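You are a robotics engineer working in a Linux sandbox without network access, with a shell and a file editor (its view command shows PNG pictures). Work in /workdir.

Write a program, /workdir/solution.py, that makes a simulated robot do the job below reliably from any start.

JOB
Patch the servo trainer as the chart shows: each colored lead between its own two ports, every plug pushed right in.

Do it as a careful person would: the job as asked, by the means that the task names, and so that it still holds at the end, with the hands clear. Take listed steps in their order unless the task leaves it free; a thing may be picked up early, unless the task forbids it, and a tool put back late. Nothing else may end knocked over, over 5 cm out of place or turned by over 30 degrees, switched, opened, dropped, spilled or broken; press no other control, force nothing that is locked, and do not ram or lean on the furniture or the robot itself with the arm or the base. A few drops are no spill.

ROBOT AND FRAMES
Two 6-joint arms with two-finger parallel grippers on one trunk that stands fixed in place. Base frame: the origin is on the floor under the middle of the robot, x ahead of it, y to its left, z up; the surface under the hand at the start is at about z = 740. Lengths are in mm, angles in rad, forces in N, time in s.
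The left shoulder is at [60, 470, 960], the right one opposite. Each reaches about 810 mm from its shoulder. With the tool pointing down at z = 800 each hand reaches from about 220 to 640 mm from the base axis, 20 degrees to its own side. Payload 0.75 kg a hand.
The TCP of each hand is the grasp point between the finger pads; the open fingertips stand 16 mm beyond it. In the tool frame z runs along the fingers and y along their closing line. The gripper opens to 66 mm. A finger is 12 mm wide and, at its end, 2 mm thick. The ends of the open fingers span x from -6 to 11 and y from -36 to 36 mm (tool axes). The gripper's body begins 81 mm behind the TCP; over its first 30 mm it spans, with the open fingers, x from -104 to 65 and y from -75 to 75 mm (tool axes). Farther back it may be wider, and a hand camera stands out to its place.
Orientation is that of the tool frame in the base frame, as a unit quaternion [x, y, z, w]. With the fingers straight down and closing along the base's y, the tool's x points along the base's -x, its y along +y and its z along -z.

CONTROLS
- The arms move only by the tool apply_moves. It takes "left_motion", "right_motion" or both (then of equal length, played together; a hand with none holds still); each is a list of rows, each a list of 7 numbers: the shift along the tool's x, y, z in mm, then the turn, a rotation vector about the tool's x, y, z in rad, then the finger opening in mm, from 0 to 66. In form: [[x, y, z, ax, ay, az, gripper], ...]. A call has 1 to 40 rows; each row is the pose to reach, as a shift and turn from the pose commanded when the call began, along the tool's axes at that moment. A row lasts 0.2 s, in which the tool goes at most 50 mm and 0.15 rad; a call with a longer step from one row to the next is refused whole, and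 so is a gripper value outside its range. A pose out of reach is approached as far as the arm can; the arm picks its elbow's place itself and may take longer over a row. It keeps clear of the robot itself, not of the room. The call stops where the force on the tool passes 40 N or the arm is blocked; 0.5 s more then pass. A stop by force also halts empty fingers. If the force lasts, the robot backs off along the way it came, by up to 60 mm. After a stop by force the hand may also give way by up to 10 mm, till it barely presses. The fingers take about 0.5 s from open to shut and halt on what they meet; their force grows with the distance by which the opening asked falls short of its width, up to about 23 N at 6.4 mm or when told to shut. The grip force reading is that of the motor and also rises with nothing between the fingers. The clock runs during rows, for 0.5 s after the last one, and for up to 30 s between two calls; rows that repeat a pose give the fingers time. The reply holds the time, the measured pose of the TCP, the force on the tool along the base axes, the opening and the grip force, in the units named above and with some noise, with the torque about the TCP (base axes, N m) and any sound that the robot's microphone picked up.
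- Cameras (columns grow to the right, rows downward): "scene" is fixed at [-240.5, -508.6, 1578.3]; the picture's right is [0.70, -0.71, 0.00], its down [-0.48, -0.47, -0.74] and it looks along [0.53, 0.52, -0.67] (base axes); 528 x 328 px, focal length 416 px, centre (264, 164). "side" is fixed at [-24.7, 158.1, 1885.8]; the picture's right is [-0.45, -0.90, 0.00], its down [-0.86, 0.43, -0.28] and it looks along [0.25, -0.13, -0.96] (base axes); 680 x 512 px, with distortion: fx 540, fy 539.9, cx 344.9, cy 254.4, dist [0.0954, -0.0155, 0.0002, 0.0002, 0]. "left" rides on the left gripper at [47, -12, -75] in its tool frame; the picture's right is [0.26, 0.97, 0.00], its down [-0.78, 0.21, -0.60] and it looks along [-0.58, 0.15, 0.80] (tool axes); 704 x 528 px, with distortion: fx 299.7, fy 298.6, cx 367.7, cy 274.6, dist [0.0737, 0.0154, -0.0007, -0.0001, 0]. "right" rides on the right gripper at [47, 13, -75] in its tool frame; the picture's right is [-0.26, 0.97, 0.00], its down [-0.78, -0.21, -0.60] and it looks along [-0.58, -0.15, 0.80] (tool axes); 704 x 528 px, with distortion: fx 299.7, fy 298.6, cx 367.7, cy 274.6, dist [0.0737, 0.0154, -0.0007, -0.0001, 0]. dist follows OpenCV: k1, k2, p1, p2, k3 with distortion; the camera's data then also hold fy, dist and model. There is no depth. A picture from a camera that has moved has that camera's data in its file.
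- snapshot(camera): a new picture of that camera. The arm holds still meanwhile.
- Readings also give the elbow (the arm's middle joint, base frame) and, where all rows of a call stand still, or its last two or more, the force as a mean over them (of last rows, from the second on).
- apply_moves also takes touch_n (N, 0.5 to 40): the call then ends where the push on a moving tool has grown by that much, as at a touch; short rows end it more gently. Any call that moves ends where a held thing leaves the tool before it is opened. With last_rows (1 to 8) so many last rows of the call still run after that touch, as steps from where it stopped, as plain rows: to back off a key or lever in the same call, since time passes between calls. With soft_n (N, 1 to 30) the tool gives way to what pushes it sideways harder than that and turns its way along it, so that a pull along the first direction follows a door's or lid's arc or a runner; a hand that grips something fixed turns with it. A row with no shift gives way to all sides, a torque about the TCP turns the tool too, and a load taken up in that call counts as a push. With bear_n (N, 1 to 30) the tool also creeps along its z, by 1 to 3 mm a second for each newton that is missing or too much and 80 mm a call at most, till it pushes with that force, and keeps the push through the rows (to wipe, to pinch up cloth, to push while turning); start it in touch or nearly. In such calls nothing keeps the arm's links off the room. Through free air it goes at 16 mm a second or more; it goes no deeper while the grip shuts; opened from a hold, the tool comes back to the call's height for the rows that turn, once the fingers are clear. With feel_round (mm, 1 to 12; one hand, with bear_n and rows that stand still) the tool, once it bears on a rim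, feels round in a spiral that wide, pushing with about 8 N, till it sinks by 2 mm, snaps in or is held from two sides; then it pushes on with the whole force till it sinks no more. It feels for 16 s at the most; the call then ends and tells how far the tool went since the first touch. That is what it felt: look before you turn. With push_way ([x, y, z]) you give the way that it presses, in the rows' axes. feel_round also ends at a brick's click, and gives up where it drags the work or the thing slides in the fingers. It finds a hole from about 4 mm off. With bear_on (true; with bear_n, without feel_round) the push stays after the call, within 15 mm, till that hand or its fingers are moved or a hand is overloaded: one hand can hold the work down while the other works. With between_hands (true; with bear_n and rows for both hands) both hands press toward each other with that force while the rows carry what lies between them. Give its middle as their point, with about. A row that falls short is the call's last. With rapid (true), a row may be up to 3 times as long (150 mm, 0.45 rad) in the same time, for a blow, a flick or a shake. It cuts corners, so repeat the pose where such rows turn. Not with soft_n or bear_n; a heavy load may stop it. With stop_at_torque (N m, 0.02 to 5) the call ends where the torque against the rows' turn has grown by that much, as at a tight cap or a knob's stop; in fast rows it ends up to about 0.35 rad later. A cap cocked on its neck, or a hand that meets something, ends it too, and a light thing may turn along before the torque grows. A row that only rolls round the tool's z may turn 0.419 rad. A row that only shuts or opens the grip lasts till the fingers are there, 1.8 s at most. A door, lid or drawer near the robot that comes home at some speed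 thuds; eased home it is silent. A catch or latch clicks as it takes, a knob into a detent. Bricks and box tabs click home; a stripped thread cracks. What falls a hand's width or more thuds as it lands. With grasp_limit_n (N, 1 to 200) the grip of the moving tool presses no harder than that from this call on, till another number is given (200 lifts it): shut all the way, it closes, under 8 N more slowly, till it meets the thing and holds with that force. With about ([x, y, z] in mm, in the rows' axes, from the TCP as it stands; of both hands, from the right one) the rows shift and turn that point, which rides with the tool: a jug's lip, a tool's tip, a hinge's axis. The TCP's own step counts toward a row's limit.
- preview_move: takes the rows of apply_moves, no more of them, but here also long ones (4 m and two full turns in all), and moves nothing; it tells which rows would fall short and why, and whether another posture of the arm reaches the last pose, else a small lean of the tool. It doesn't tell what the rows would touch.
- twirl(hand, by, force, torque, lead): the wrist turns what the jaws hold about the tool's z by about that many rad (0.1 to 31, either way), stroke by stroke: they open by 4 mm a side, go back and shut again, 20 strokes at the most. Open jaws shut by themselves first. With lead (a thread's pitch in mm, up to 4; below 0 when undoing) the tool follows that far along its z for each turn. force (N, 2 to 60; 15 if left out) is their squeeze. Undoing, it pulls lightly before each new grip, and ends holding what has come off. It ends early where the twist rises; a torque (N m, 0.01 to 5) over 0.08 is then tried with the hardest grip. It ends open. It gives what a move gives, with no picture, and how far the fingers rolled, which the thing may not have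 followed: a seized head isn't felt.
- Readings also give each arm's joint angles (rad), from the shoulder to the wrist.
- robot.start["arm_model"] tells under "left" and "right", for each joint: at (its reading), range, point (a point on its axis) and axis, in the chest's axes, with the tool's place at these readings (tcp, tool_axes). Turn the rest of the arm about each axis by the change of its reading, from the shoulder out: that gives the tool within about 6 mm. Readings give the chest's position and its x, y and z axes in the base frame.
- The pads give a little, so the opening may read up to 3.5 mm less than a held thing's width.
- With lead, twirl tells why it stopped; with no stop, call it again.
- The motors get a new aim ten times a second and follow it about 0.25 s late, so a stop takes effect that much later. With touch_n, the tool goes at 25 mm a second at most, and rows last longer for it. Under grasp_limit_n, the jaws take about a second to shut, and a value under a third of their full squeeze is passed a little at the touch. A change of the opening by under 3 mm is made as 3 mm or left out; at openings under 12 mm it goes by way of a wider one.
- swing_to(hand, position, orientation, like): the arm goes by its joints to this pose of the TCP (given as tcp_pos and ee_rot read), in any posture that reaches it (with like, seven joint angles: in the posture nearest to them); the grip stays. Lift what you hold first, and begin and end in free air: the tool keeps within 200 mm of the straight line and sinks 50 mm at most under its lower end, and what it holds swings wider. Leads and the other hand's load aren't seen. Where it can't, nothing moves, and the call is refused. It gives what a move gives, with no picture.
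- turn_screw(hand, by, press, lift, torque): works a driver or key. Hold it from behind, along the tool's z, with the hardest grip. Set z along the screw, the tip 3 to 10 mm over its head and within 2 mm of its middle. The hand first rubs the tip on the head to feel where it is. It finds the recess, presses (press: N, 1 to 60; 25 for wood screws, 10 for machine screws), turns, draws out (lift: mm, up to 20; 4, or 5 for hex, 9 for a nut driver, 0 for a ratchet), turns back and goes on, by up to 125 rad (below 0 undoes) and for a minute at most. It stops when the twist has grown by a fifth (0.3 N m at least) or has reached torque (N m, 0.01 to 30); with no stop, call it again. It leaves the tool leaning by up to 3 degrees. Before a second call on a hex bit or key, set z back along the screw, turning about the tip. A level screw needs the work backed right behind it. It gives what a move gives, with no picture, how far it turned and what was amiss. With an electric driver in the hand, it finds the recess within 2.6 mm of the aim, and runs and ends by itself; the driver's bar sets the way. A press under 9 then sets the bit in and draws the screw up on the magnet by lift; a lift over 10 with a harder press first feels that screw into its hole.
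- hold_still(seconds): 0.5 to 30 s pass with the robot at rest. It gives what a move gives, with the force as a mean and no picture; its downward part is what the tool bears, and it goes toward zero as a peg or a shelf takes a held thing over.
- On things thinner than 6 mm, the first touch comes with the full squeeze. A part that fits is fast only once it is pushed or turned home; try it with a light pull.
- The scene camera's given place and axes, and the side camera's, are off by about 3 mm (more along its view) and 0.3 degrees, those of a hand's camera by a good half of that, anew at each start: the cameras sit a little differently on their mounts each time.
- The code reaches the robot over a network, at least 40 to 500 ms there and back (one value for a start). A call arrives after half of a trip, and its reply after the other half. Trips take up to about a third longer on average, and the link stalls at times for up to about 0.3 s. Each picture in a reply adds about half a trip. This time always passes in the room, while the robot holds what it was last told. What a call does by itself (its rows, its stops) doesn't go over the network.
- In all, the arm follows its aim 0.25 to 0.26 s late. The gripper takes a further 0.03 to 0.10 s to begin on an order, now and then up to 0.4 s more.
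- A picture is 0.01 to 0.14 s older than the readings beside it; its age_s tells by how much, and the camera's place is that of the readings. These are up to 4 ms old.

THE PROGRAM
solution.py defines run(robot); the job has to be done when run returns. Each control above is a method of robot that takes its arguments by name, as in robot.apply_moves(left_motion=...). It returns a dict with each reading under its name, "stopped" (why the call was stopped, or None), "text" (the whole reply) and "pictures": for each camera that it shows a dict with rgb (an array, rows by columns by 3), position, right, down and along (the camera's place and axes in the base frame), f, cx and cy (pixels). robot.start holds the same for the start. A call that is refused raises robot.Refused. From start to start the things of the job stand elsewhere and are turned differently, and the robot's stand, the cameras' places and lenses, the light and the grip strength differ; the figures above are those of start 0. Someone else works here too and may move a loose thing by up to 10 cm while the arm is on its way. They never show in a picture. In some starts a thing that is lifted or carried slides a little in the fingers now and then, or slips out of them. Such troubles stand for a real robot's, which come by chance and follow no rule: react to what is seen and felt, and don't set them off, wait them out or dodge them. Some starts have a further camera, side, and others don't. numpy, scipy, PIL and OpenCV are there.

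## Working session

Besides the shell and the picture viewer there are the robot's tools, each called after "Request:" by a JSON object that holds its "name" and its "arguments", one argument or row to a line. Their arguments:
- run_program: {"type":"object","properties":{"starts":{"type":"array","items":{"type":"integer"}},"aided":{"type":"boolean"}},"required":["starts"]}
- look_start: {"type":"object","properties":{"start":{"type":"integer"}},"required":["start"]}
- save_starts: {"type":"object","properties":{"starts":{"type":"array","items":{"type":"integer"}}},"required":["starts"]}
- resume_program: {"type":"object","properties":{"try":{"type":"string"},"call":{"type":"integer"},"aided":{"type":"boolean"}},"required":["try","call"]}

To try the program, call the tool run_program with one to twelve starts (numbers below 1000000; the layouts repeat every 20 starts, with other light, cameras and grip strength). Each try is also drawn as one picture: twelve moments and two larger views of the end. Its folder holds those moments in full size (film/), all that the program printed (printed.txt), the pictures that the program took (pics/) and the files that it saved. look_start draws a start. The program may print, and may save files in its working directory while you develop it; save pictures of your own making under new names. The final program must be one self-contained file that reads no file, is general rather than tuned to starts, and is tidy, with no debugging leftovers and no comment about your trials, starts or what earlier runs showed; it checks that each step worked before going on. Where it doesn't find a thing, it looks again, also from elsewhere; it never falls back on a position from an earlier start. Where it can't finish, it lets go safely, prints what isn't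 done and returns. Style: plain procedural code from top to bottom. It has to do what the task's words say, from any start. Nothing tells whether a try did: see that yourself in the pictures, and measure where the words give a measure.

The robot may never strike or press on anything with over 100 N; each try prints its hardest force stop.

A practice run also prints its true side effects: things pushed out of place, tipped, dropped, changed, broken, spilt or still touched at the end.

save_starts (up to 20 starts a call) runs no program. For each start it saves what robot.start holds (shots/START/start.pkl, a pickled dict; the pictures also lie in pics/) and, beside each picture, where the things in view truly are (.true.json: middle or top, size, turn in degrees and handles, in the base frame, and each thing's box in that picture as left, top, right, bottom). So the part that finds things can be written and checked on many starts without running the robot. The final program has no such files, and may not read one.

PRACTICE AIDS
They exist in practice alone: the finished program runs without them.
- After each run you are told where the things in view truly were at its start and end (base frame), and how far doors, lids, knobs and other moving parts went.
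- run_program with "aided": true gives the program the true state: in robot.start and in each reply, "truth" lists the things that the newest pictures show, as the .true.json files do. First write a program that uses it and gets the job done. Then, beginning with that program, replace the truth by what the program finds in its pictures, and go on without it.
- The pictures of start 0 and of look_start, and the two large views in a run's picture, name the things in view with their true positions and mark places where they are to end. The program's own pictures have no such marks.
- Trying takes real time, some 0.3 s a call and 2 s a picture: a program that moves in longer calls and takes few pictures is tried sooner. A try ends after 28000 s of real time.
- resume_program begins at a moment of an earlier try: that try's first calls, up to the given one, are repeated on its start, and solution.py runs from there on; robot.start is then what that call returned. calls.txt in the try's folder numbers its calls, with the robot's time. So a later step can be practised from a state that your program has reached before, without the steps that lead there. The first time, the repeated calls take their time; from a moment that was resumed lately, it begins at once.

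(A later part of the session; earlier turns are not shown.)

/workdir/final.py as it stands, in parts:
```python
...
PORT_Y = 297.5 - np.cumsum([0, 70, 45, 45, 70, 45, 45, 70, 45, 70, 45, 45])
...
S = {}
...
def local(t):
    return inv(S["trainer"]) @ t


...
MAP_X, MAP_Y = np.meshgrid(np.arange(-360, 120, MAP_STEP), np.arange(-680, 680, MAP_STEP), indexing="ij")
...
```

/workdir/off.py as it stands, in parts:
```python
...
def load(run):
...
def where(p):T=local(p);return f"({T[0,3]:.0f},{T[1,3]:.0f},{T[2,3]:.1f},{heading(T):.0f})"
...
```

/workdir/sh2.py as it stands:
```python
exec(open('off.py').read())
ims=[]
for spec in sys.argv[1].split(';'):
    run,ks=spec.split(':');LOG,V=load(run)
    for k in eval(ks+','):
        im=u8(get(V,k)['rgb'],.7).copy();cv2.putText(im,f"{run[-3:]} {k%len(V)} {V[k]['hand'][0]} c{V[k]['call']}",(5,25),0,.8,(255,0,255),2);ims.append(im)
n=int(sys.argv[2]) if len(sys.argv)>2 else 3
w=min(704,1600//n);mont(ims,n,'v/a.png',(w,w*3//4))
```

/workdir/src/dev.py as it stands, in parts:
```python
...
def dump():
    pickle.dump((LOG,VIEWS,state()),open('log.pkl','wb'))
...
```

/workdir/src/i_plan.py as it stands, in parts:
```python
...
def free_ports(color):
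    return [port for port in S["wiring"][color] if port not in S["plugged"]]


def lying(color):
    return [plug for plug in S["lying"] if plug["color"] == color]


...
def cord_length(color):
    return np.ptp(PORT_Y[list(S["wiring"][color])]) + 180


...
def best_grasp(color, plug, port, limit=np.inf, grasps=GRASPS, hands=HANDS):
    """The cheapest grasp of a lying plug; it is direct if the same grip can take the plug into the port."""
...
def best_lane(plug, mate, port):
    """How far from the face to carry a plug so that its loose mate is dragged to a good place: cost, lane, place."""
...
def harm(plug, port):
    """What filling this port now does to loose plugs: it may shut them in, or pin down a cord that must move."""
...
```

```bash
cd /workdir; cat >> off.py <<'P'
import zlib
def state(run,call):
    st=pickle.load(open(glob.glob(f'runs/{run}*/states.pkl')[0],'rb'));k=max(c for c in st if c<=call)
    S.update(pickle.loads(zlib.decompress(st[k])));S['cords']={c:m.astype(np.float32)/255 for c,m in S['cords'].items()};return k
P
cat > t93.py <<'P'
exec(open('off.py').read())
for run,call,col in (('027_start142',764,'black'),('027_start146',754,'yellow')):
    LOG,V=load(run);print(state(run,call))
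    for p in S['lying']:
        print(p['color'],where(p['pose']),p['sure'])
        for port in free_ports(p['color']):
            g=best_grasp(p['color'],p['pose'],port);mate=[o for o in lying(p['color']) if o is not p][0]
            print('   ',port,g and (round(g['cost'],1),g['hand'],g['grasp']['name'],g['direct']),best_lane(p,mate,port),harm(p,port))
P
python3 t93.py; python3 sh2.py '027_start142:83,84,85;027_start146:85,86,87' 3
```

```text
764
black (-203,287,6.9,81) 1.0
    8 (np.float64(8.6), 'left', (-3, 35, 0, 0), True) (np.float64(-0.21666666666666656), np.float64(-107.0), array([-249.5,    5.8])) 0.0
    9 (np.float32(10.0), 'left', (-3, 25, 0, 0), False) (np.float64(-0.21666666666666656), np.float64(-107.0), array([-234.8,   -9.3])) 0.0
black (-249,6,6.8,-100) 1.0
    8 (np.float64(9.2), 'left', (-3, 35, 0, 0), True) (np.float64(1.4070694764455158), np.float64(-107.0), array([-174.3,  108.2])) 0.0
    9 (np.float32(10.0), 'left', (-3, 25, 0, 180), False) (np.float64(1.378844650586446), np.float64(-107.0), array([-170. ,   40.8])) 0.0
754
yellow (-227,-178,7.0,107) 1.0
    3 (np.float32(10.0), 'right', (-3, 25, 0, 0), False) (np.float64(2.53232577641805), np.float64(-107.0), array([-140.8, -125.1])) 0.0
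    4 (np.float32(10.0), 'right', (-3, 25, 0, 0), False) (np.float64(3.6345258076985676), np.float64(-107.0), array([-140.5, -195.2])) 0.0
yellow (-139,-447,6.9,-72) 1.0
    3 (np.float32(10.0), 'right', (-3, 25, 0, 0), False) (np.float64(1.5750621875127155), np.float64(-107.0), array([-190.4,  -98.1])) 0.0
    4 (np.float32(10.0), 'right', (-3, 25, 0, 0), False) (np.float64(-0.21666666666666656), np.float64(-107.0), array([-209.4, -154. ])) 0.0
```

View /workdir/v/a.png

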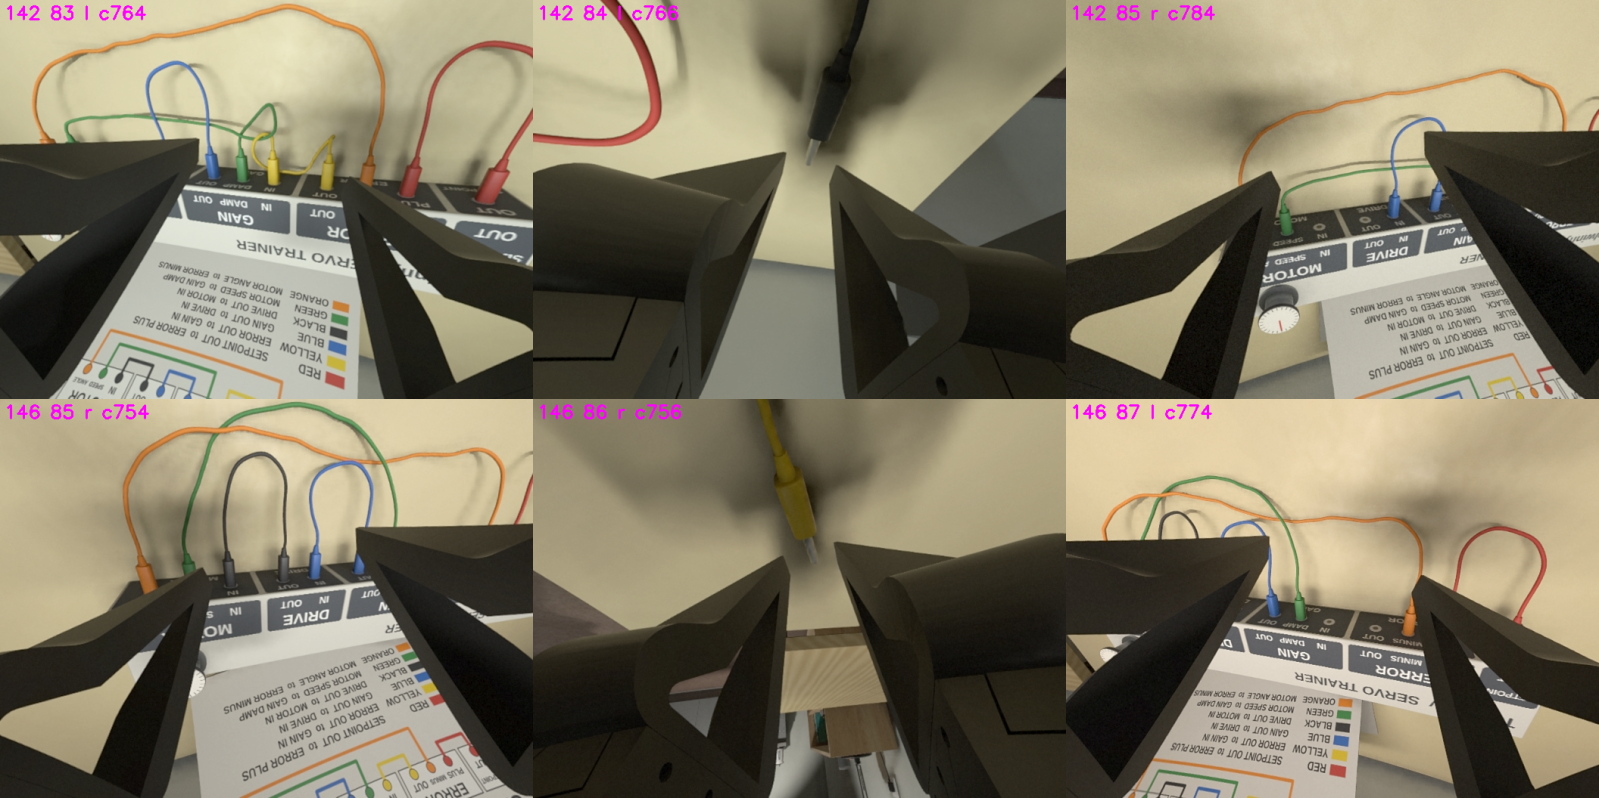

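```bash
cd /workdir; python3 sh2.py '027_start149:21,22,73,74,75,79,80,81,110,111,118,119' 3
```

```text
(no output)
```

View /workdir/v/a.png

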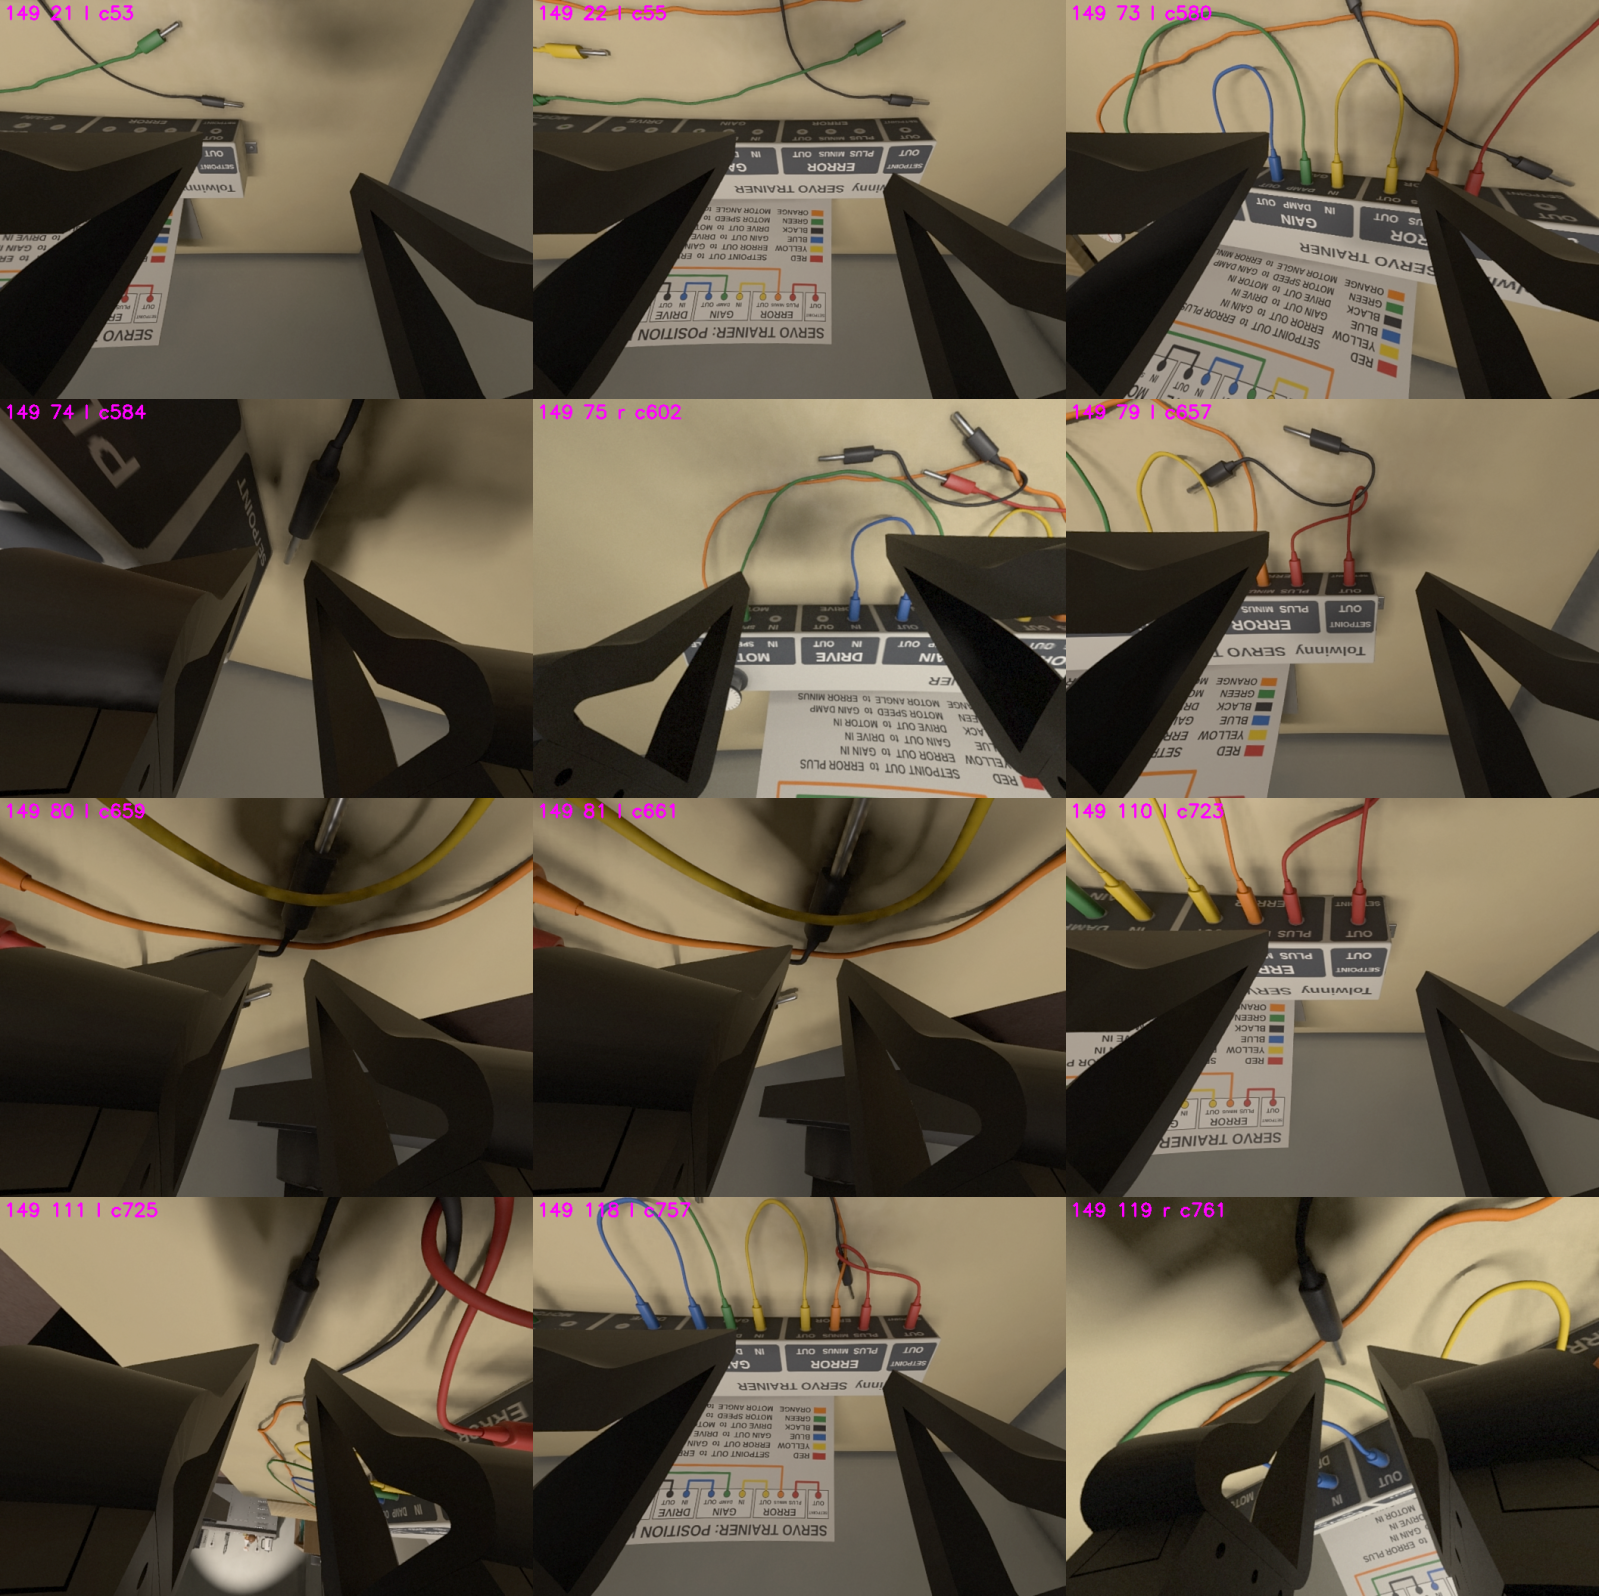

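View /workdir/runs/027_start149/film.png

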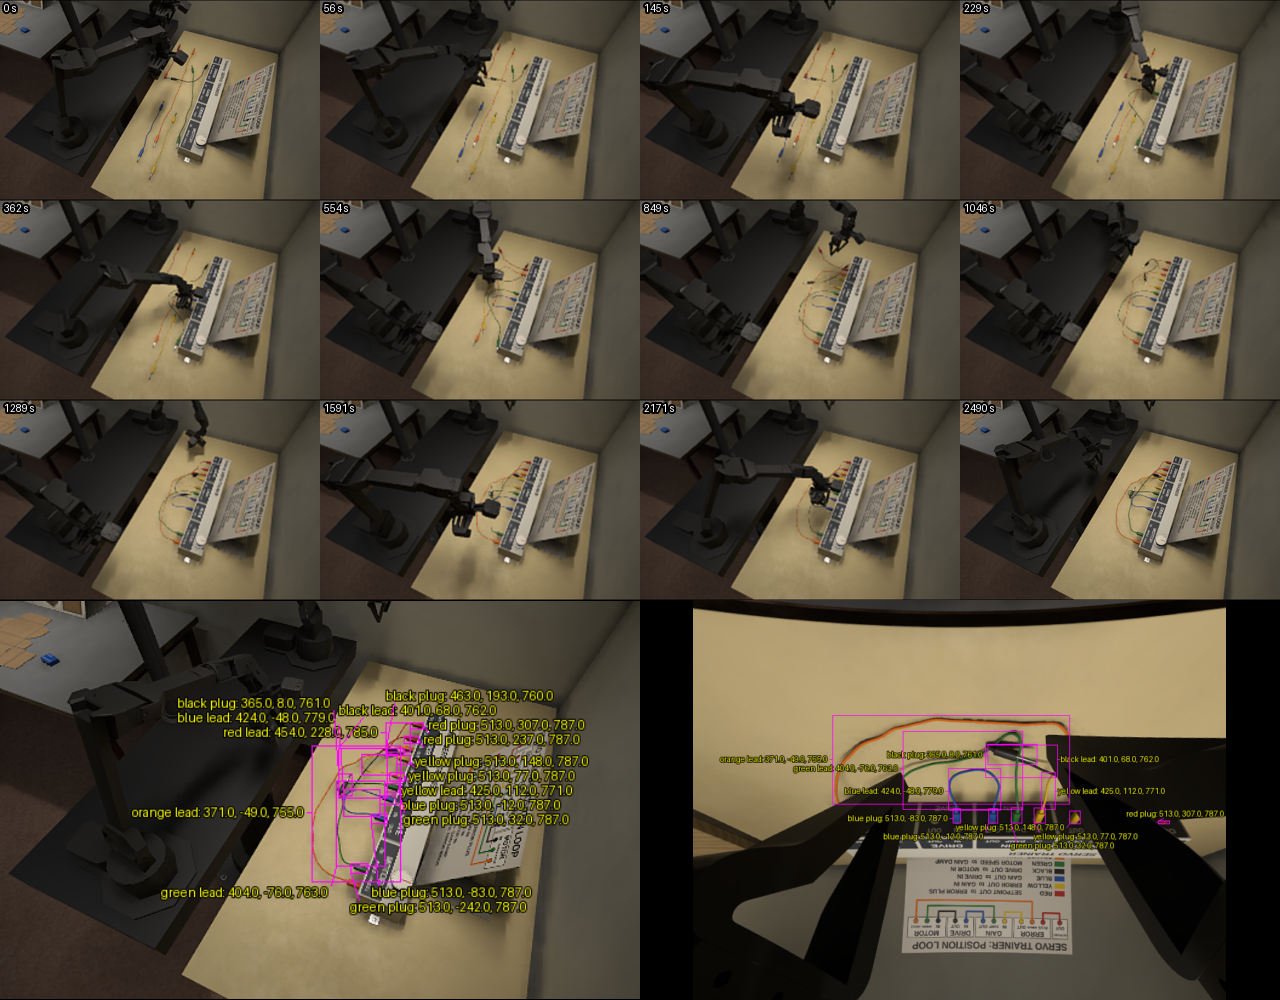

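```bash
cd /workdir; python3 sh2.py '027_start152:85,89,96,97,99,101,103,104,137,138,143,209' 3
```

```text
(no output)
```

View /workdir/v/a.png

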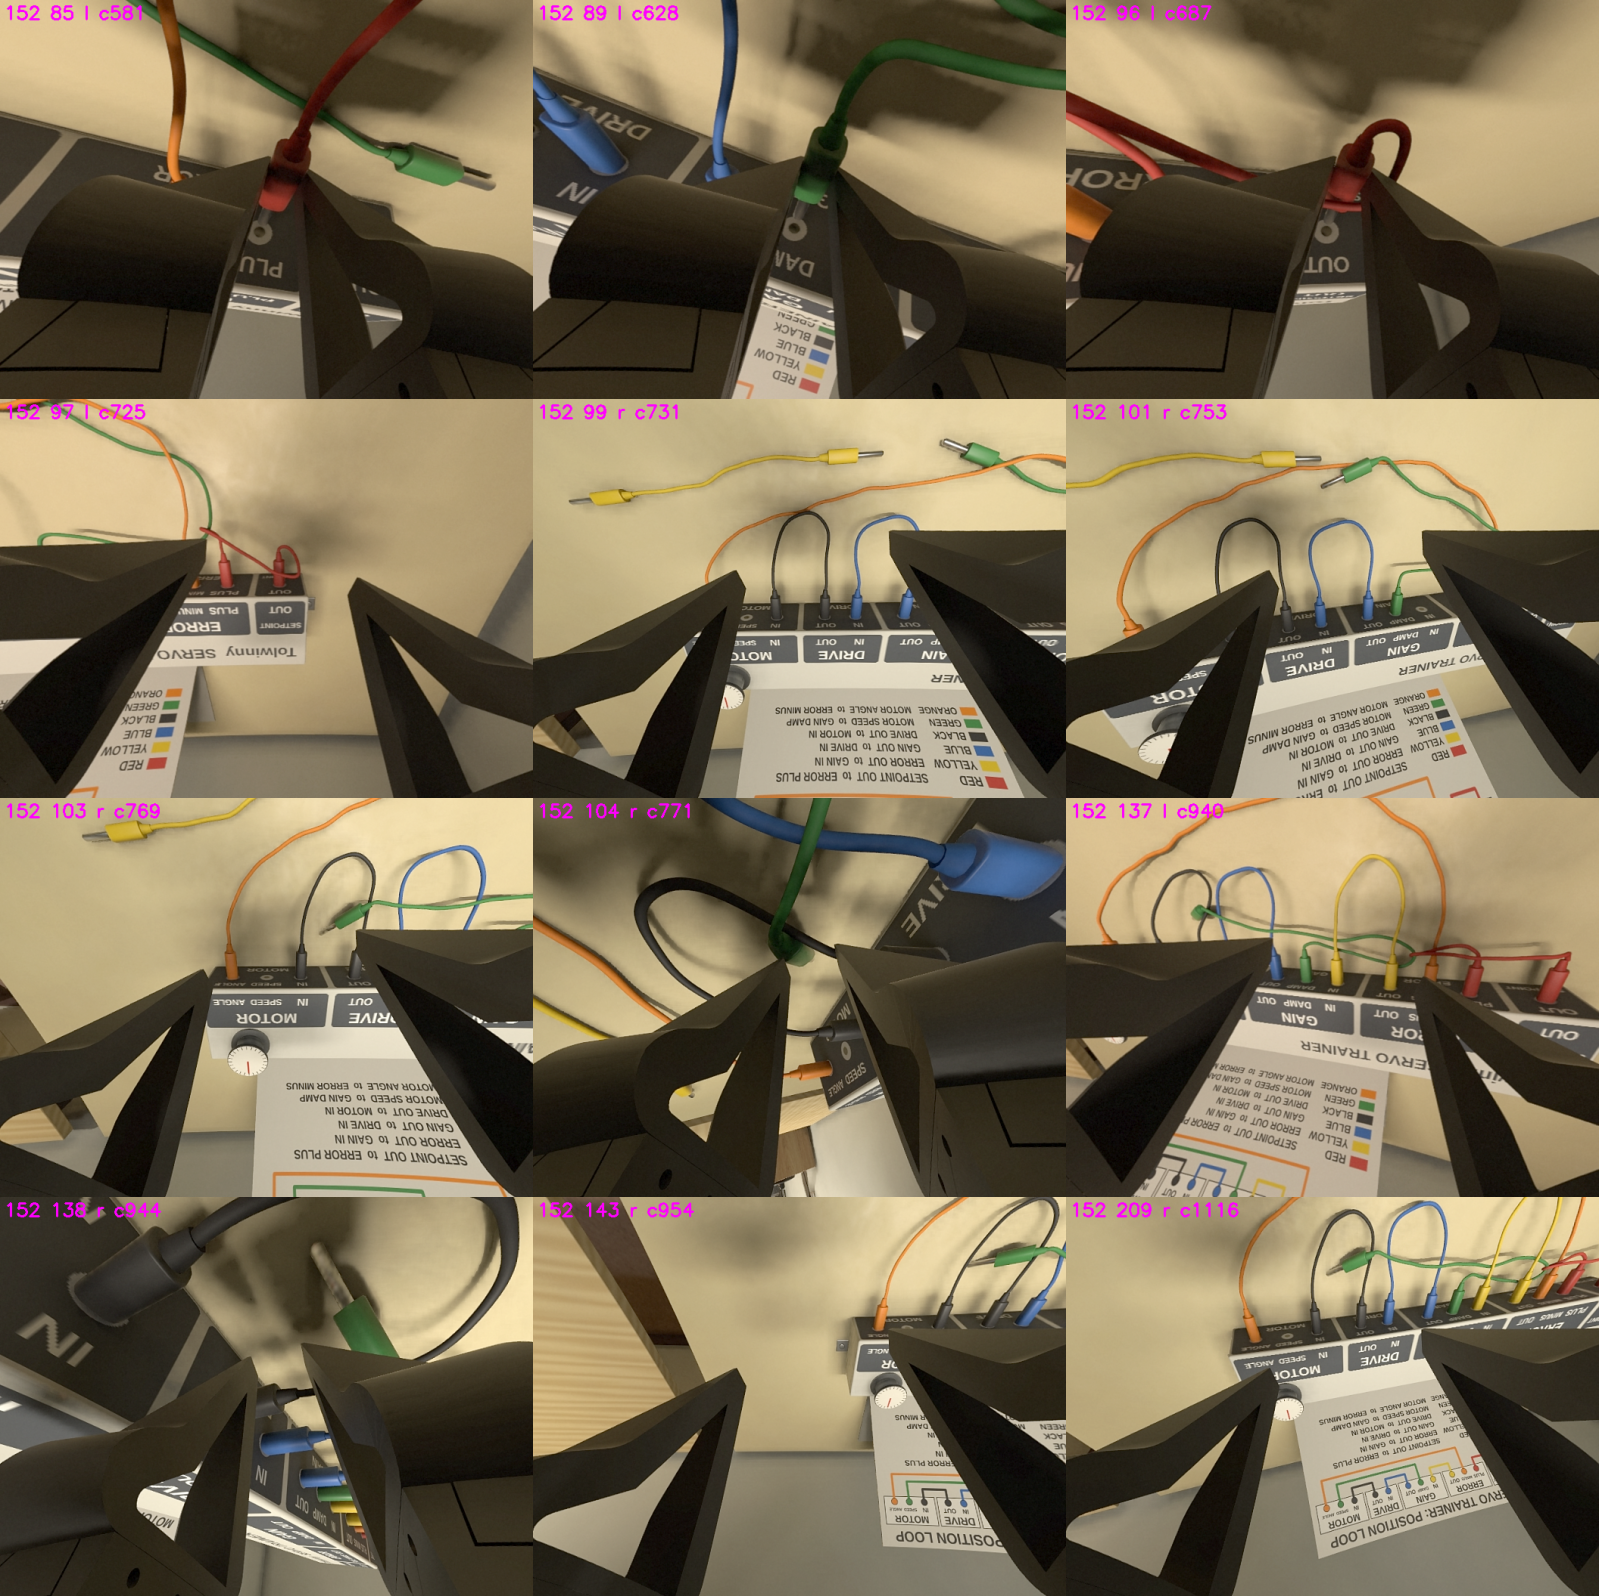

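```bash
cd /workdir; grep -nE "^\[(6[1-6][0-9]|72[0-9]|7[3-7][0-9]) " runs/027_start152/log.txt | cut -c1-210; grep -E "seated yellow|JOB|END|PULL" runs/027_start152/log.txt | tail -22 | cut -c1-120
```

```text
135:[614 v86] search done; missing set()
136:[614 v86] JOB green (-51,313,7.0,84) -> 5 left (4, 25, -10, 0) 5.4 True False -107.0
137:[616 v87] hover (-54,314,7.1,85) h42 s0.88 e22 r9 p11 t5 ((4, 25, -10, 0), np.float64(7.7)) True
138:[621 v87] grip [-0.3 -0.5  1.1] 13.4 [-2.3  0.8  8. ]
139:[625 v88] grip check 15.9 13.2 [1.7 0.  0.3] -1 tip [1.7 0.  0.7]
140:[628 v89] grip check 23.1 13.2 [-1.  0.  1.] 0 tip [-1.  0.  1.]
141:[628 v89] ring 24 [0.  0.5 0.2] 0.1
142:[637 v89] creep  0:-2.4,-0.5,2.6/-1 0:-2.3,0.2,-1.9/9 3:2.0,1.5,1.6/1 0:2.4,0.6,-0.1/9 3:5.3,0.6,0.9/10 3:8.5,0.5,0.8/11
143:[655 v89] creep snap 0:9.3,0.1,0.3/11 0:9.7,-0.3,-0.2/13 3:10.7,-0.2,-0.4/14 3:10.8,-0.3,-0.5/13 6:11.8,0.2,-0.1/14 6:14.2,0.4,-0.1/10 6:16.9,0.6,0.2/14 6:18.2,0.2,0.0/17 6:18.5,0.3,-0.1/18 9:19.0,0.2,-0.1/
144:[663 v90] search done; missing set()
145:[663 v90] JOB red (-169,427,7.0,101) -> 0 left (-3, 25, 0, 0) 1.4 True False -107.0
146:[667 v91] not seen from hover
156:[725 v97] search done; missing set()
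157:[725 v97] JOB green (-182,-156,7.0,-100) -> 10 right (-3, 25, 0, 0) 5.2 True False -107.0
158:[729 v98] not seen from hover
159:[731 v99] search done; missing set()
160:[731 v99] JOB green (-189,36,7.0,-110) -> 10 left (4, 25, 0, 0) 11.1 False False -107.0
161:[735 v100] hover (-189,34,6.7,-109) h37 s0.77 e17 r2 p9 t5 ((4, 25, 0, 0), np.float32(13.2)) True
162:[740 v100] grip [0.8 0.3 0.3] 13.0 [-8.   8.8  3.7]
163:[742 v100] lay down at (-190,-40,8.0,-30)
164:[753 v101] search done; missing set()
165:[753 v101] JOB green (-185,-30,7.0,-70) -> 10 right (-3, 25, 10, 0) 4.4 True False -107.0
166:[755 v102] hover (-188,-31,5.3,-70) h43 s0.91 e22 r7 p9 t0 ((-3, 15, 0, 0), np.float64(6.0)) True
167:[760 v102] grip [-0.4 -0.3  1.3] 14.3 [-0.5  2.2 10.1]
168:[763 v102] STOP stopped in row 18 (right hand): the held thing left the tool; the commanded pose is now the measured one []
169:[763 v102] lay down at (-188,-31,4.0,-70)
170:[769 v103] search done; missing set()
171:[769 v103] JOB green (-67,-142,7.1,-59) -> 10 right (-9, 25, 10, 0) 4.0 True False -107.0
172:[771 v104] not seen from hover
173:[773 v105] search done; missing set()
174:[773 v105] JOB green (-64,-149,7.0,-52) -> 10 right (-9, 25, 0, 0) 5.4 True False -107.0
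175:[775 v106] not seen from hover
[1021 v171] seated yellow 30.0 h0 s0.00 e0 r0 p0 t0
[1023 v172] seated yellow 30.0 h35 s0.73 e22 r8 p6 t2
[1023 v172] seated yellow 30.6 h23 s0.62 e13 r0 p6 t4
[1116 v209] JOB green (-77,-137,7.1,-73) -> 10 right (4, 25, 10, 0) 3.7 True False -107.0
[1122 v211] JOB green (-76,-142,7.0,-72) -> 10 right (-3, 25, 10, 0) 5.9 True False -107.0
[1167 v230] JOB green (-56,-143,7.0,-114) -> 10 right (32, 15, -10, 180) 23.0 False False -107.0
[1258 v267] JOB green (-77,-136,7.1,-73) -> 10 right (-3, 15, 10, 0) 5.1 True False -107.0
[1262 v269] JOB green (-76,-141,7.0,-70) -> 10 right (4, 25, 10, 0) 7.7 True False -107.0
[1309 v288] JOB green (-56,-143,7.0,-112) -> 10 right (32, 15, 10, 0) 23.9 False False -107.0
[1354 v307] JOB green (-56,-143,7.0,-114) -> 10 right (32, 15, -10, 180) 27.9 False False -107.0
[1442 v339] JOB green (-55,28,6.9,-28) -> 10 left (-3, 25, 20, 0) 22.0 False False -107.0
[1454 v341] JOB green (-55,30,6.9,-30) -> 10 left (4, 35, 10, 0) 19.8 False False -107.0
[1479 v344] JOB green (-161,-75,7.0,-49) -> 10 right (-3, 15, 0, 0) 2.1 True False -107.0
[1565 v350] seated yellow 30.0 h0 s0.00 e0 r0 p0 t0
[1567 v351] seated yellow 29.9 h36 s0.75 e22 r9 p4 t1
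[1567 v351] seated yellow 30.0 h0 s0.00 e0 r0 p5 t3
[1569 v352] seated yellow 27.3 h5 s0.10 e5 r0 p3 t0
[1571 v353] seated yellow 26.0 h1 s0.02 e1 r0 p6 t0
[1573 v354] seated yellow 27.5 h6 s0.12 e6 r0 p6 t3
[1605 v368] JOB yellow (-41,24,7.0,12) -> 4 left (-3, 25, -10, 0) 2.6 True False -107.0
[1649 v373] seated yellow 27.1 h22 s0.85 e14 r3 p0 t0
[1651 v373] END 2521.2 [0, 1, 2, 3, 6, 7, 8, 9, 10, 11] cpu 220 MB 362
```

```bash
cd /workdir; grep -B3 "pick failed" runs/027_start152/log.txt | cut -c1-150; cat > t94.py <<'P'
exec(open('off.py').read())
import re
rows=[]
for d in sorted(glob.glob('runs/02[067]_*')):
    if 'start136' in d and '026' in d: continue
    st=pickle.load(open(d+'/states.pkl','rb'));calls=sorted(st)
    sts={c:pickle.loads(zlib.decompress(st[c])) for c in calls}
    log=open(d+'/log.txt').read().split('\n')
    s0=sts[calls[0]];m=s0['cords']['black'].astype(float)[:70].mean(1)
    print(d,'trainer',s0['trainer'][:2,3],'edge',MAP_X[np.flatnonzero(m>0.3*m.max()).max(),0])
    for i,l in enumerate(log):
        j=re.match(r'\[(\d+) v\d+\] JOB (\w+) \((-?\d+),(-?\d+),.*?,(-?\d+)\) -> (\d+) (\w+) \(.*\) \S+ (\w+) (\w+) (\S+)',l)
        if not j: continue
        c=int(j[1]);col=j[2];S.update(sts[c]);ps=[local(p['pose']) for p in S['lying'] if p['color']==col]
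        if len(ps)<2: continue
        ps.sort(key=lambda T:np.hypot(T[0,3]-int(j[3]),T[1,3]-int(j[4])))
        k=i+1
        while k<len(log) and 'JOB' not in log[k] and 'TUG' not in log[k]:k+=1
        body='\n'.join(log[i:k])
        if 'not seen' in body or 'pick failed' in body or '] grip [' not in body: continue
        ld=re.findall(r'lay down at \((-?\d+),(-?\d+),.*?,(-?\d+)\)',body)
        later=[x for x in calls if x>c]
        after=[]
        for x in later[:1]:
            S.update(sts[x]);after=[local(p['pose']) for p in S['lying'] if p['color']==col]
        goal=np.array(ld[-1],float) if ld else np.array([float(j[10]),PORT_Y[int(j[6])],0])
        rows.append((d[5:],col,ps[0],ps[1],goal,bool(ld),after))
pickle.dump(rows,open('carries.pkl','wb'))
P
python3 t94.py | awk '{print $1,$3,$4,$5,$6,$7,$8}' | cut -c6-60 | paste - - -
```

```text
[189 v37] JOB green (-49,330,7.1,85) -> 5 left (-3, 25, -10, 0) 8.1 True False -107.0
[193 v38] hover (-53,333,7.0,85) h39 s0.81 e19 r4 p9 t3 ((-3, 25, -10, 0), np.float64(9.8)) True
[197 v38] grip [-0.6 -0.9  4.1] 23.1 [-11.    3.4  13.6]
[197 v38] pick failed
--
[209 v42] JOB green (-49,331,7.0,84) -> 5 left (-9, 25, -10, 0) 8.6 True False -107.0
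[211 v43] hover (-53,333,7.0,85) h37 s0.77 e19 r4 p9 t2 ((4, 25, -10, 0), np.float64(10.6)) True
[215 v43] grip [ 0.1 -0.7  4.1] 23.1 [-13.    5.1  14.4]
[215 v43] pick failed
--
[247 v49] JOB black (-178,-82,7.0,-85) -> 9 right (4, 25, 0, 0) 2.5 True False -107.0
[249 v50] hover (-181,-79,7.0,-85) h43 s0.91 e19 r8 p10 t5 ((4, 25, 0, 0), np.float64(4.6)) True
[253 v50] grip [-0.9  1.2  6. ] 22.1 [-0.9 -1.9 12.5]
[253 v50] pick failed
--
[338 v62] JOB orange (-66,346,7.0,89) -> 2 left (-3, 25, -10, 0) 4.0 True False -107.0
[340 v63] hover (-69,347,7.0,88) h39 s0.81 e16 r5 p15 t4 ((-3, 25, -10, 0), np.float64(6.3)) True
[344 v63] grip [-0.  -1.3  5.1] 21.6 [-10.6   6.2  16.6]
[344 v63] pick failed
--
[1442 v339] JOB green (-55,28,6.9,-28) -> 10 left (-3, 25, 20, 0) 22.0 False False -107.0
[1444 v340] hover (-55,29,7.0,-29) h29 s0.62 e17 r5 p5 t0 ((4, 35, 10, 0), np.float64(19.6)) True
[1448 v340] grip [ 1.2 -2.6  4.3] 21.4 [ 0.4 -5.4  6.6]
[1448 v340] pick failed
020_start60 [472.8 54.5] edge -256.5  	020_start61 [522.6 66.2] edge -298.5  	020_start62 [525.6 64.4] edge -256.5  
020_start65 [471.6 -40.3] edge -295.5  	020_start66 [528.7 11.1] edge -297.0  	020_start67 [465.4 117.1] edge -256.5  
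020_start69 [518.9 13. ] edge -298.5 	020_start72 [520. 16.5] edge -298.5  	Traceback (most recent call last):
  File "/workdir/t94.py", line 9, in <module>
    s0=sts[calls[0]];m=s0['cords']['black'].astype(float)[:70].mean(1)
           ~~~~~^^^
IndexError: list index out of range
```

```bash
cd /workdir; sed -i 's/calls=sorted(st)$/calls=sorted(st)\n    if not calls: continue/' t94.py; python3 t94.py >/dev/null; cat > t95.py <<'P'
exec(open('off.py').read())
rows=pickle.load(open('carries.pkl','rb'));print(len(rows))
out=[]
for run,col,p,m,goal,ld,after in rows:
    a,b=p[:2,3],m[:2,3];path=np.linspace(a,goal[:2],30)
    app=np.linalg.norm(a-b)-np.linalg.norm(path-b,axis=1).min()
    aft=[T[:2,3] for T in after if not ld or np.linalg.norm(T[:2,3]-goal[:2])>40]
    out.append((ld,app,run,col,a,b,goal,aft))
for ld,app,run,col,a,b,goal,aft in sorted(out,key=lambda r:(not r[0],-r[1])):
    if ld and app>10 or app>130: print('LD' if ld else '  ',round(app),run[:3]+run[9:],col,a.round(),b.round(),'->',goal.round(),[x.round() for x in aft])
print(sum(r[0] for r in out),'lay-downs')
P
python3 t95.py | sed 's/array//g; s/\.//g; s/  */ /g'
```

```text
270
LD 282 027136 yellow [-209 -327] [-197 -40] -> [-190 120 60] [([-204, 32])]
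LD 279 026130 yellow [-211 -335] [-192 -51] -> [-190 120 60] [([-195, 45])]
LD 278 026123 yellow [-211 -375] [-206 -87] -> [-190 160 60] [([-209, 12])]
LD 276 026138 black [-206 365] [-187 80] -> [-190 -120 -60] [([-208, -32])]
LD 274 02072 yellow [-172 -301] [-189 -20] -> [-190 120 60] [([-267, 118])]
LD 264 027157 yellow [-157 -450] [-195 -165] -> [-190 120 60] [([-229, -41])]
LD 256 02076 black [-183 408] [-162 127] -> [-190 -120 -60] [([-165, 62])]
LD 254 026124 black [-150 378] [-140 93] -> [-190 -160 -90] [([-156, -50])]
LD 252 027155 yellow [-168 -365] [-179 -83] -> [-135 120 60] [([-146, 20]), ([-190, -4])]
LD 230 027142 black [-203 287] [-249 6] -> [-190 -160 -60] [([ -9, -664]), ([ 45, -666])]
LD 227 02061 yellow [-161 -416] [-204 -132] -> [-135 0 30] []
LD 221 027146 yellow [-139 -447] [-227 -178] -> [-190 80 60] []
LD 206 02076 yellow [-209 -328] [-207 -43] -> [-190 -120 -90] [([-210, 163])]
LD 202 02069 black [-28 292] [-193 65] -> [-190 -160 -60] [([-172, 21])]
LD 196 02062 yellow [-160 -396] [-178 -116] -> [-190 -200 -90] [([-174, -89])]
LD 193 027149 black [-27 291] [-199 70] -> [-190 -160 -60] [([-201, -100]), ([-203, 33])]
LD 186 027157 black [-175 326] [-89 59] -> [-190 -120 -90] [([-99, 40])]
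LD 185 026137 black [-175 326] [-88 59] -> [-190 -120 -90] [([-98, 61])]
LD 183 026124 yellow [-195 -353] [-136 -82] -> [-190 -160 -90] [([-145, 60])]
LD 177 027142 yellow [-182 -378] [-176 -91] -> [-190 -200 -90] [([-170, -20])]
LD 170 026128 yellow [-138 -453] [ -50 -181] -> [-190 40 90] [([ -50, -138])]
LD 169 027148 yellow [-137 -452] [ -49 -180] -> [-190 40 90] [([ -46, -136])]
LD 162 027140 yellow [ -89 -344] [-188 -77] -> [-190 -200 -90] [([-218, 72])]
 337 026130 green [-38 360] [ -79 -143] -> [-107 22 0] [([-26, 159])]
 310 02072 green [-48 329] [-181 -157] -> [-107 22 0] [([-183, -174])]
 298 02065 orange [-93 480] [-129 -226] -> [-107 182 0] [([-141, -222])]
 298 027145 orange [-94 480] [-128 -226] -> [-107 182 0] [([-144, -220])]
 294 027152 green [-51 313] [-180 -175] -> [-107 22 0] [([-182, -156])]
 280 026139 orange [-125 463] [ -32 -235] -> [-107 182 0] [([ -32, -232])]
 275 02062 green [-167 309] [-181 -194] -> [-107 22 0] [([-180, -210])]
 273 027142 green [-167 308] [-180 -195] -> [-107 22 0] [([-180, -210])]
 271 026139 green [-33 284] [-151 -207] -> [-107 22 0] [([-149, -249])]
 268 026138 orange [ -5 457] [ -32 -249] -> [-107 182 0] [([ -32, -251])]
 259 027147 black [-194 107] [ 37 -647] -> [-107 -138 0] [([-209, 39])]
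 257 02075 green [-76 290] [ -29 -209] -> [-107 22 0] [([ -8, -228])]
 256 027155 green [-77 289] [ -30 -207] -> [-107 22 0] [([ -16, -224])]
 239 02075 yellow [-168 -365] [-177 -82] -> [-107 138 0] [([-201, 108])]
 239 02074 yellow [-167 -436] [-184 -151] -> [-107 138 0] []
 227 02066 orange [-73 407] [-183 -268] -> [-107 182 0] [([-184, -279])]
 223 02067 black [-141 92] [-197 -645] -> [-107 -138 0] [([-204, 42])]
 223 027146 orange [-71 403] [-193 -271] -> [-107 182 0] [([-193, -271])]
 220 027148 green [-151 238] [ -58 -255] -> [-107 22 0] [([ -58, -251])]
 219 026128 green [-153 237] [ -59 -256] -> [-107 22 0] [([ -52, -258])]
 216 027149 orange [-150 398] [-122 -309] -> [-107 182 0] [([-122, -303])]
 215 027142 orange [-65 402] [ -46 -308] -> [-107 182 0] [([ -46, -307])]
 215 02062 orange [-66 401] [ -47 -308] -> [-107 182 0] [([ -46, -307])]
 215 02069 orange [-150 397] [-121 -309] -> [-107 182 0] [([-121, -302])]
 215 027147 orange [-75 400] [ -48 -307] -> [-107 182 0] [([ -46, -303])]
 214 02067 orange [-75 400] [ -47 -305] -> [-107 182 0] [([ -47, -301])]
 207 02074 orange [-63 395] [ -30 -312] -> [-107 182 0] [([ -29, -308])]
 207 026139 blue [-230 -355] [-185 -71] -> [-107 -92 0] [([-200, 61])]
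 207 026134 orange [-64 395] [ -30 -313] -> [-107 182 0] [([ -29, -308])]
 201 027149 green [-99 230] [ -18 -267] -> [-107 22 0] [([ -17, -282])]
 200 02069 green [-100 230] [ -17 -267] -> [-107 22 0] [([ -17, -283])]
 197 027142 yellow [-214 -230] [-170 -20] -> [-107 138 0] [([-135, 6])]
 192 02067 red [-234 2] [-170 255] -> [-107 228 0] [([-217, 396])]
 190 02075 blue [-243 -337] [-194 -60] -> [-107 -92 0] [([-196, -9])]
 188 027155 blue [-244 -337] [-195 -60] -> [-107 -92 0] [([-208, -0])]
 187 02074 blue [-223 -389] [-238 -100] -> [-107 -22 0] []
 186 026134 blue [-223 -389] [-239 -102] -> [-107 -22 0] []
 183 027147 green [-154 209] [-154 -297] -> [-107 22 0] [([-153, -292])]
 181 02067 green [-119 206] [-156 -296] -> [-107 22 0] [([-154, -311])]
 178 026137 orange [-134 361] [-135 -339] -> [-107 182 0] [([-148, -338])]
 177 027157 orange [-133 361] [-134 -339] -> [-107 182 0] [([-147, -340])]
 170 027140 yellow [-184 -204] [-218 72] -> [-107 68 0] [([-226, 116])]
 166 02061 blue [-226 -421] [-266 -138] -> [-107 -22 0] [([-302, -36])]
 164 026131 green [-83 192] [ -37 -311] -> [-107 22 0] [([ -35, -310])]
 160 027146 blue [-224 -356] [-230 -75] -> [-107 -92 0] [([-260, 5])]
 159 02066 blue [-224 -354] [-231 -75] -> [-107 -92 0] [([-263, 1])]
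 157 026121 black [-204 -14] [ -49 -214] -> [-107 -138 0] [([ -47, -225])]
 156 027140 orange [-96 338] [ -97 -367] -> [-107 182 0] [([ -98, -361])]
 155 02060 orange [-96 338] [ -97 -367] -> [-107 182 0] [([ -98, -363])]
 147 026131 blue [-250 -313] [-230 -27] -> [-107 -92 0] [([-242, 51])]
 144 026123 blue [-269 -362] [-263 -77] -> [-107 -92 0] [([-245, 19])]
 144 026138 blue [-250 -354] [-256 -68] -> [-107 -92 0] [([-296, -72])]
 141 02076 orange [-150 325] [-151 -379] -> [-107 182 0] [([-151, -372])]
 139 026124 green [ -72 -396] [-44 107] -> [-107 -252 0] [([-41, 119])]
 137 027136 blue [-267 -320] [-248 -36] -> [-107 -92 0] [([-251, 39])]
 136 026138 green [-48 163] [ -51 -340] -> [-107 22 0] [([ -50, -336])]
 135 02076 blue [-266 -318] [-247 -37] -> [-107 -92 0] [([-249, 41])]
 134 027152 blue [-231 -352] [-263 -70] -> [-107 -92 0] [([-297, -80])]
 132 02072 blue [-234 -350] [-264 -69] -> [-107 -92 0] [([-297, -65])]
66 lay-downs
```

```bash
cd /workdir; cat > t96.py <<'P'
exec(open('off.py').read())
rows=pickle.load(open('carries.pkl','rb'))
S['wiring']={'red':(0,1),'orange':(2,11),'yellow':(3,4),'green':(5,10),'blue':(6,7),'black':(8,9)}
def led(end,path,lo,hi):
    xs=[]
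    for a,b in itertools.pairwise(path):
        for p in np.linspace(a,b,20):
            d=np.linalg.norm(end-p);end=p+(end-p)*np.clip(d,lo,hi)/d;xs.append(end[0])
    return end,min(xs)
def run(lo,dl,show=False):
    errs=[]
    for run,col,p,m,goal,ld,after in rows:
        a,b=p[:2,3],m[:2,3]
        if abs(b[1])>600: continue
        aft=[T[:2,3] for T in after if (not ld or np.linalg.norm(T[:2,3]-goal[:2])>40) and abs(T[1,3])<600]
        path=[a,goal[:2]] if ld else [a,goal[:2],(-107,goal[1]),(-30,goal[1])]
        e,xm=led(b,np.array(path,float),lo,cord_length(col)+dl)
        if show and (xm<-265 or not aft or min(x[0] for x in aft)<-270): print('LD' if ld else '  ',run,col,a.round(),b.round(),goal.round(),'pred',e.round(),round(xm),'seen',[x.round() for x in aft])
        if aft and not any(np.linalg.norm(x-b)<0.01 for x in aft): errs.append(min(np.linalg.norm(x-e) for x in aft))
    return len(errs),np.median(errs).round(),np.mean(errs).round(),np.percentile(errs,90).round()
for lo in (0,120,150,170,190,210,230):
    print(lo,[run(lo,dl) for dl in (20,35)])
run(190,35,True)
P
python3 t96.py | sed 's/array//g; s/np.float64//g; s/\.\b//g; s/  */ /g'
```

```text
0 [(259, (440), (560), (1040)), (259, (420), (570), (1140))]
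120 [(259, (440), (580), (1050)), (259, (440), (600), (1140))]
150 [(259, (450), (590), (1040)), (259, (490), (620), (1170))]
170 [(259, (440), (610), (1060)), (259, (480), (640), (1160))]
190 [(259, (440), (630), (1200)), (259, (480), (660), (1250))]
210 [(259, (440), (650), (1370)), (259, (490), (690), (1410))]
230 [(259, (440), (680), (1400)), (259, (530), (730), (1520))]
 020_start61 blue [-226. -421.] [-266. -138.] [-107. -22. 0.] pred [-310. -73.] -321 seen [([-302., -36.])]
 020_start61 red [-274. 124.] [-266. 412.] [-107. 228. 0.] pred [-256. 401.] -266 seen [([-240., 382.])]
LD 020_start61 yellow [-161. -416.] [-204. -132.] [-135. 0. 30.] pred [-323. 27.] -323 seen []
LD 020_start62 black [-187. 323.] [ 63. 347.] [-190. -160. 180.] pred [-95. 109.] -95 seen [([-289., -106.])]
 020_start66 blue [-224. -354.] [-231. -75.] [-107. -92. 0.] pred [-276. -5.] -276 seen [([-263., 1.])]
LD 020_start69 black [-28. 292.] [-193. 65.] [-190. -160. -60.] pred [-333. 2.] -333 seen [([-172., 21.])]
 020_start72 blue [-234. -350.] [-264. -69.] [-107. -92. 0.] pred [-291. -36.] -291 seen [([-297., -65.])]
 020_start72 yellow [-185. 113.] [-267. 118.] [-107. 138. 0.] pred [-315. 128.] -375 seen [([-295., 128.])]
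 020_start74 blue [-223. -389.] [-238. -100.] [-107. -22. 0.] pred [-302. -10.] -302 seen []
 020_start74 yellow [-167. -436.] [-184. -151.] [-107. 138. 0.] pred [-302. 54.] -306 seen []
 020_start75 yellow [-168. -365.] [-177. -82.] [-107. 138. 0.] pred [-298. 140.] -298 seen [([-201., 108.])]
 020_start76 blue [-266. -318.] [-247. -37.] [-107. -92. 0.] pred [-271. 5.] -271 seen [([-249., 41.])]
 026_start121 red [-272. 121.] [-267. 411.] [-107. 228. 0.] pred [-258. 399.] -267 seen [([-241., 379.])]
 026_start123 blue [-269. -362.] [-263. -77.] [-107. -92. 0.] pred [-292. -32.] -292 seen [([-245., 19.])]
 026_start130 red [-270. 81.] [-267. 370.] [-107. 228. 0.] pred [-267. 366.] -267 seen [([-249., 370.])]
 026_start131 red [-274. -8.] [-273. 278.] [-107. 228. 0.] pred [-289. 299.] -289 seen [([-266., 345.])]
 026_start133 red [-274. 405.] [-269. 121.] [-107. 298. 0.] pred [-259. 128.] -269 seen [([-242., 154.])]
 026_start134 blue [-223. -389.] [-239. -102.] [-107. -22. 0.] pred [-303. -12.] -303 seen []
 026_start138 blue [-250. -354.] [-256. -68.] [-107. -92. 0.] pred [-287. -25.] -287 seen [([-296., -72.])]
 026_start139 red [-256. 62.] [-268. 348.] [-107. 228. 0.] pred [-268. 347.] -268 seen [([-254., 362.])]
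 027_start136 blue [-267. -320.] [-248. -36.] [-107. -92. 0.] pred [-271. 4.] -271 seen [([-251., 39.])]
 027_start140 yellow [-184. -204.] [-218. 72.] [-107. 68. 0.] pred [-277. 152.] -277 seen [([-226., 116.])]
LD 027_start142 black [-203. 287.] [-249. 6.] [-190. -160. -60.] pred [-380. -166.] -380 seen []
 027_start146 blue [-224. -356.] [-230. -75.] [-107. -92. 0.] pred [-276. -5.] -276 seen [([-260., 5.])]
LD 027_start146 yellow [-139. -447.] [-227. -178.] [-190. 80. 60.] pred [-369. -46.] -369 seen []
LD 027_start147 red [-235. 22.] [-269. 308.] [-135. 0. -90.] pred [-255. 259.] -269 seen [([-243., 254.])]
LD 027_start149 black [-27. 291.] [-199. 70.] [-190. -160. -60.] pred [-327. 20.] -327 seen [([-201., -100.]), ([-203., 33.])]
LD 027_start149 black [-179. 25.] [-65. 199.] [-182. 24. -15.] pred [-65. 199.] -65 seen []
LD 027_start149 black [-152. -19.] [-58. 191.] [-158. -17. 135.] pred [-58. 191.] -58 seen []
 027_start152 blue [-231. -352.] [-263. -70.] [-107. -92. 0.] pred [-291. -37.] -291 seen [([-297., -80.])]
 027_start153 red [-274. 406.] [-268. 122.] [-107. 298. 0.] pred [-259. 128.] -268 seen [([-242., 150.])]
LD 027_start155 yellow [-168. -365.] [-179. -83.] [-135. 120. 60.] pred [-310. 193.] -310 seen [([-146., 20.]), ([-190., -4.])]
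 027_start155 yellow [-146. 20.] [-190. -4.] [-107. 138. 0.] pred [-263. -26.] -314 seen [([-207., 23.])]
LD 027_start157 yellow [-157. -450.] [-195. -165.] [-190. 120. 60.] pred [-378. 147.] -378 seen [([-229., -41.])]
```

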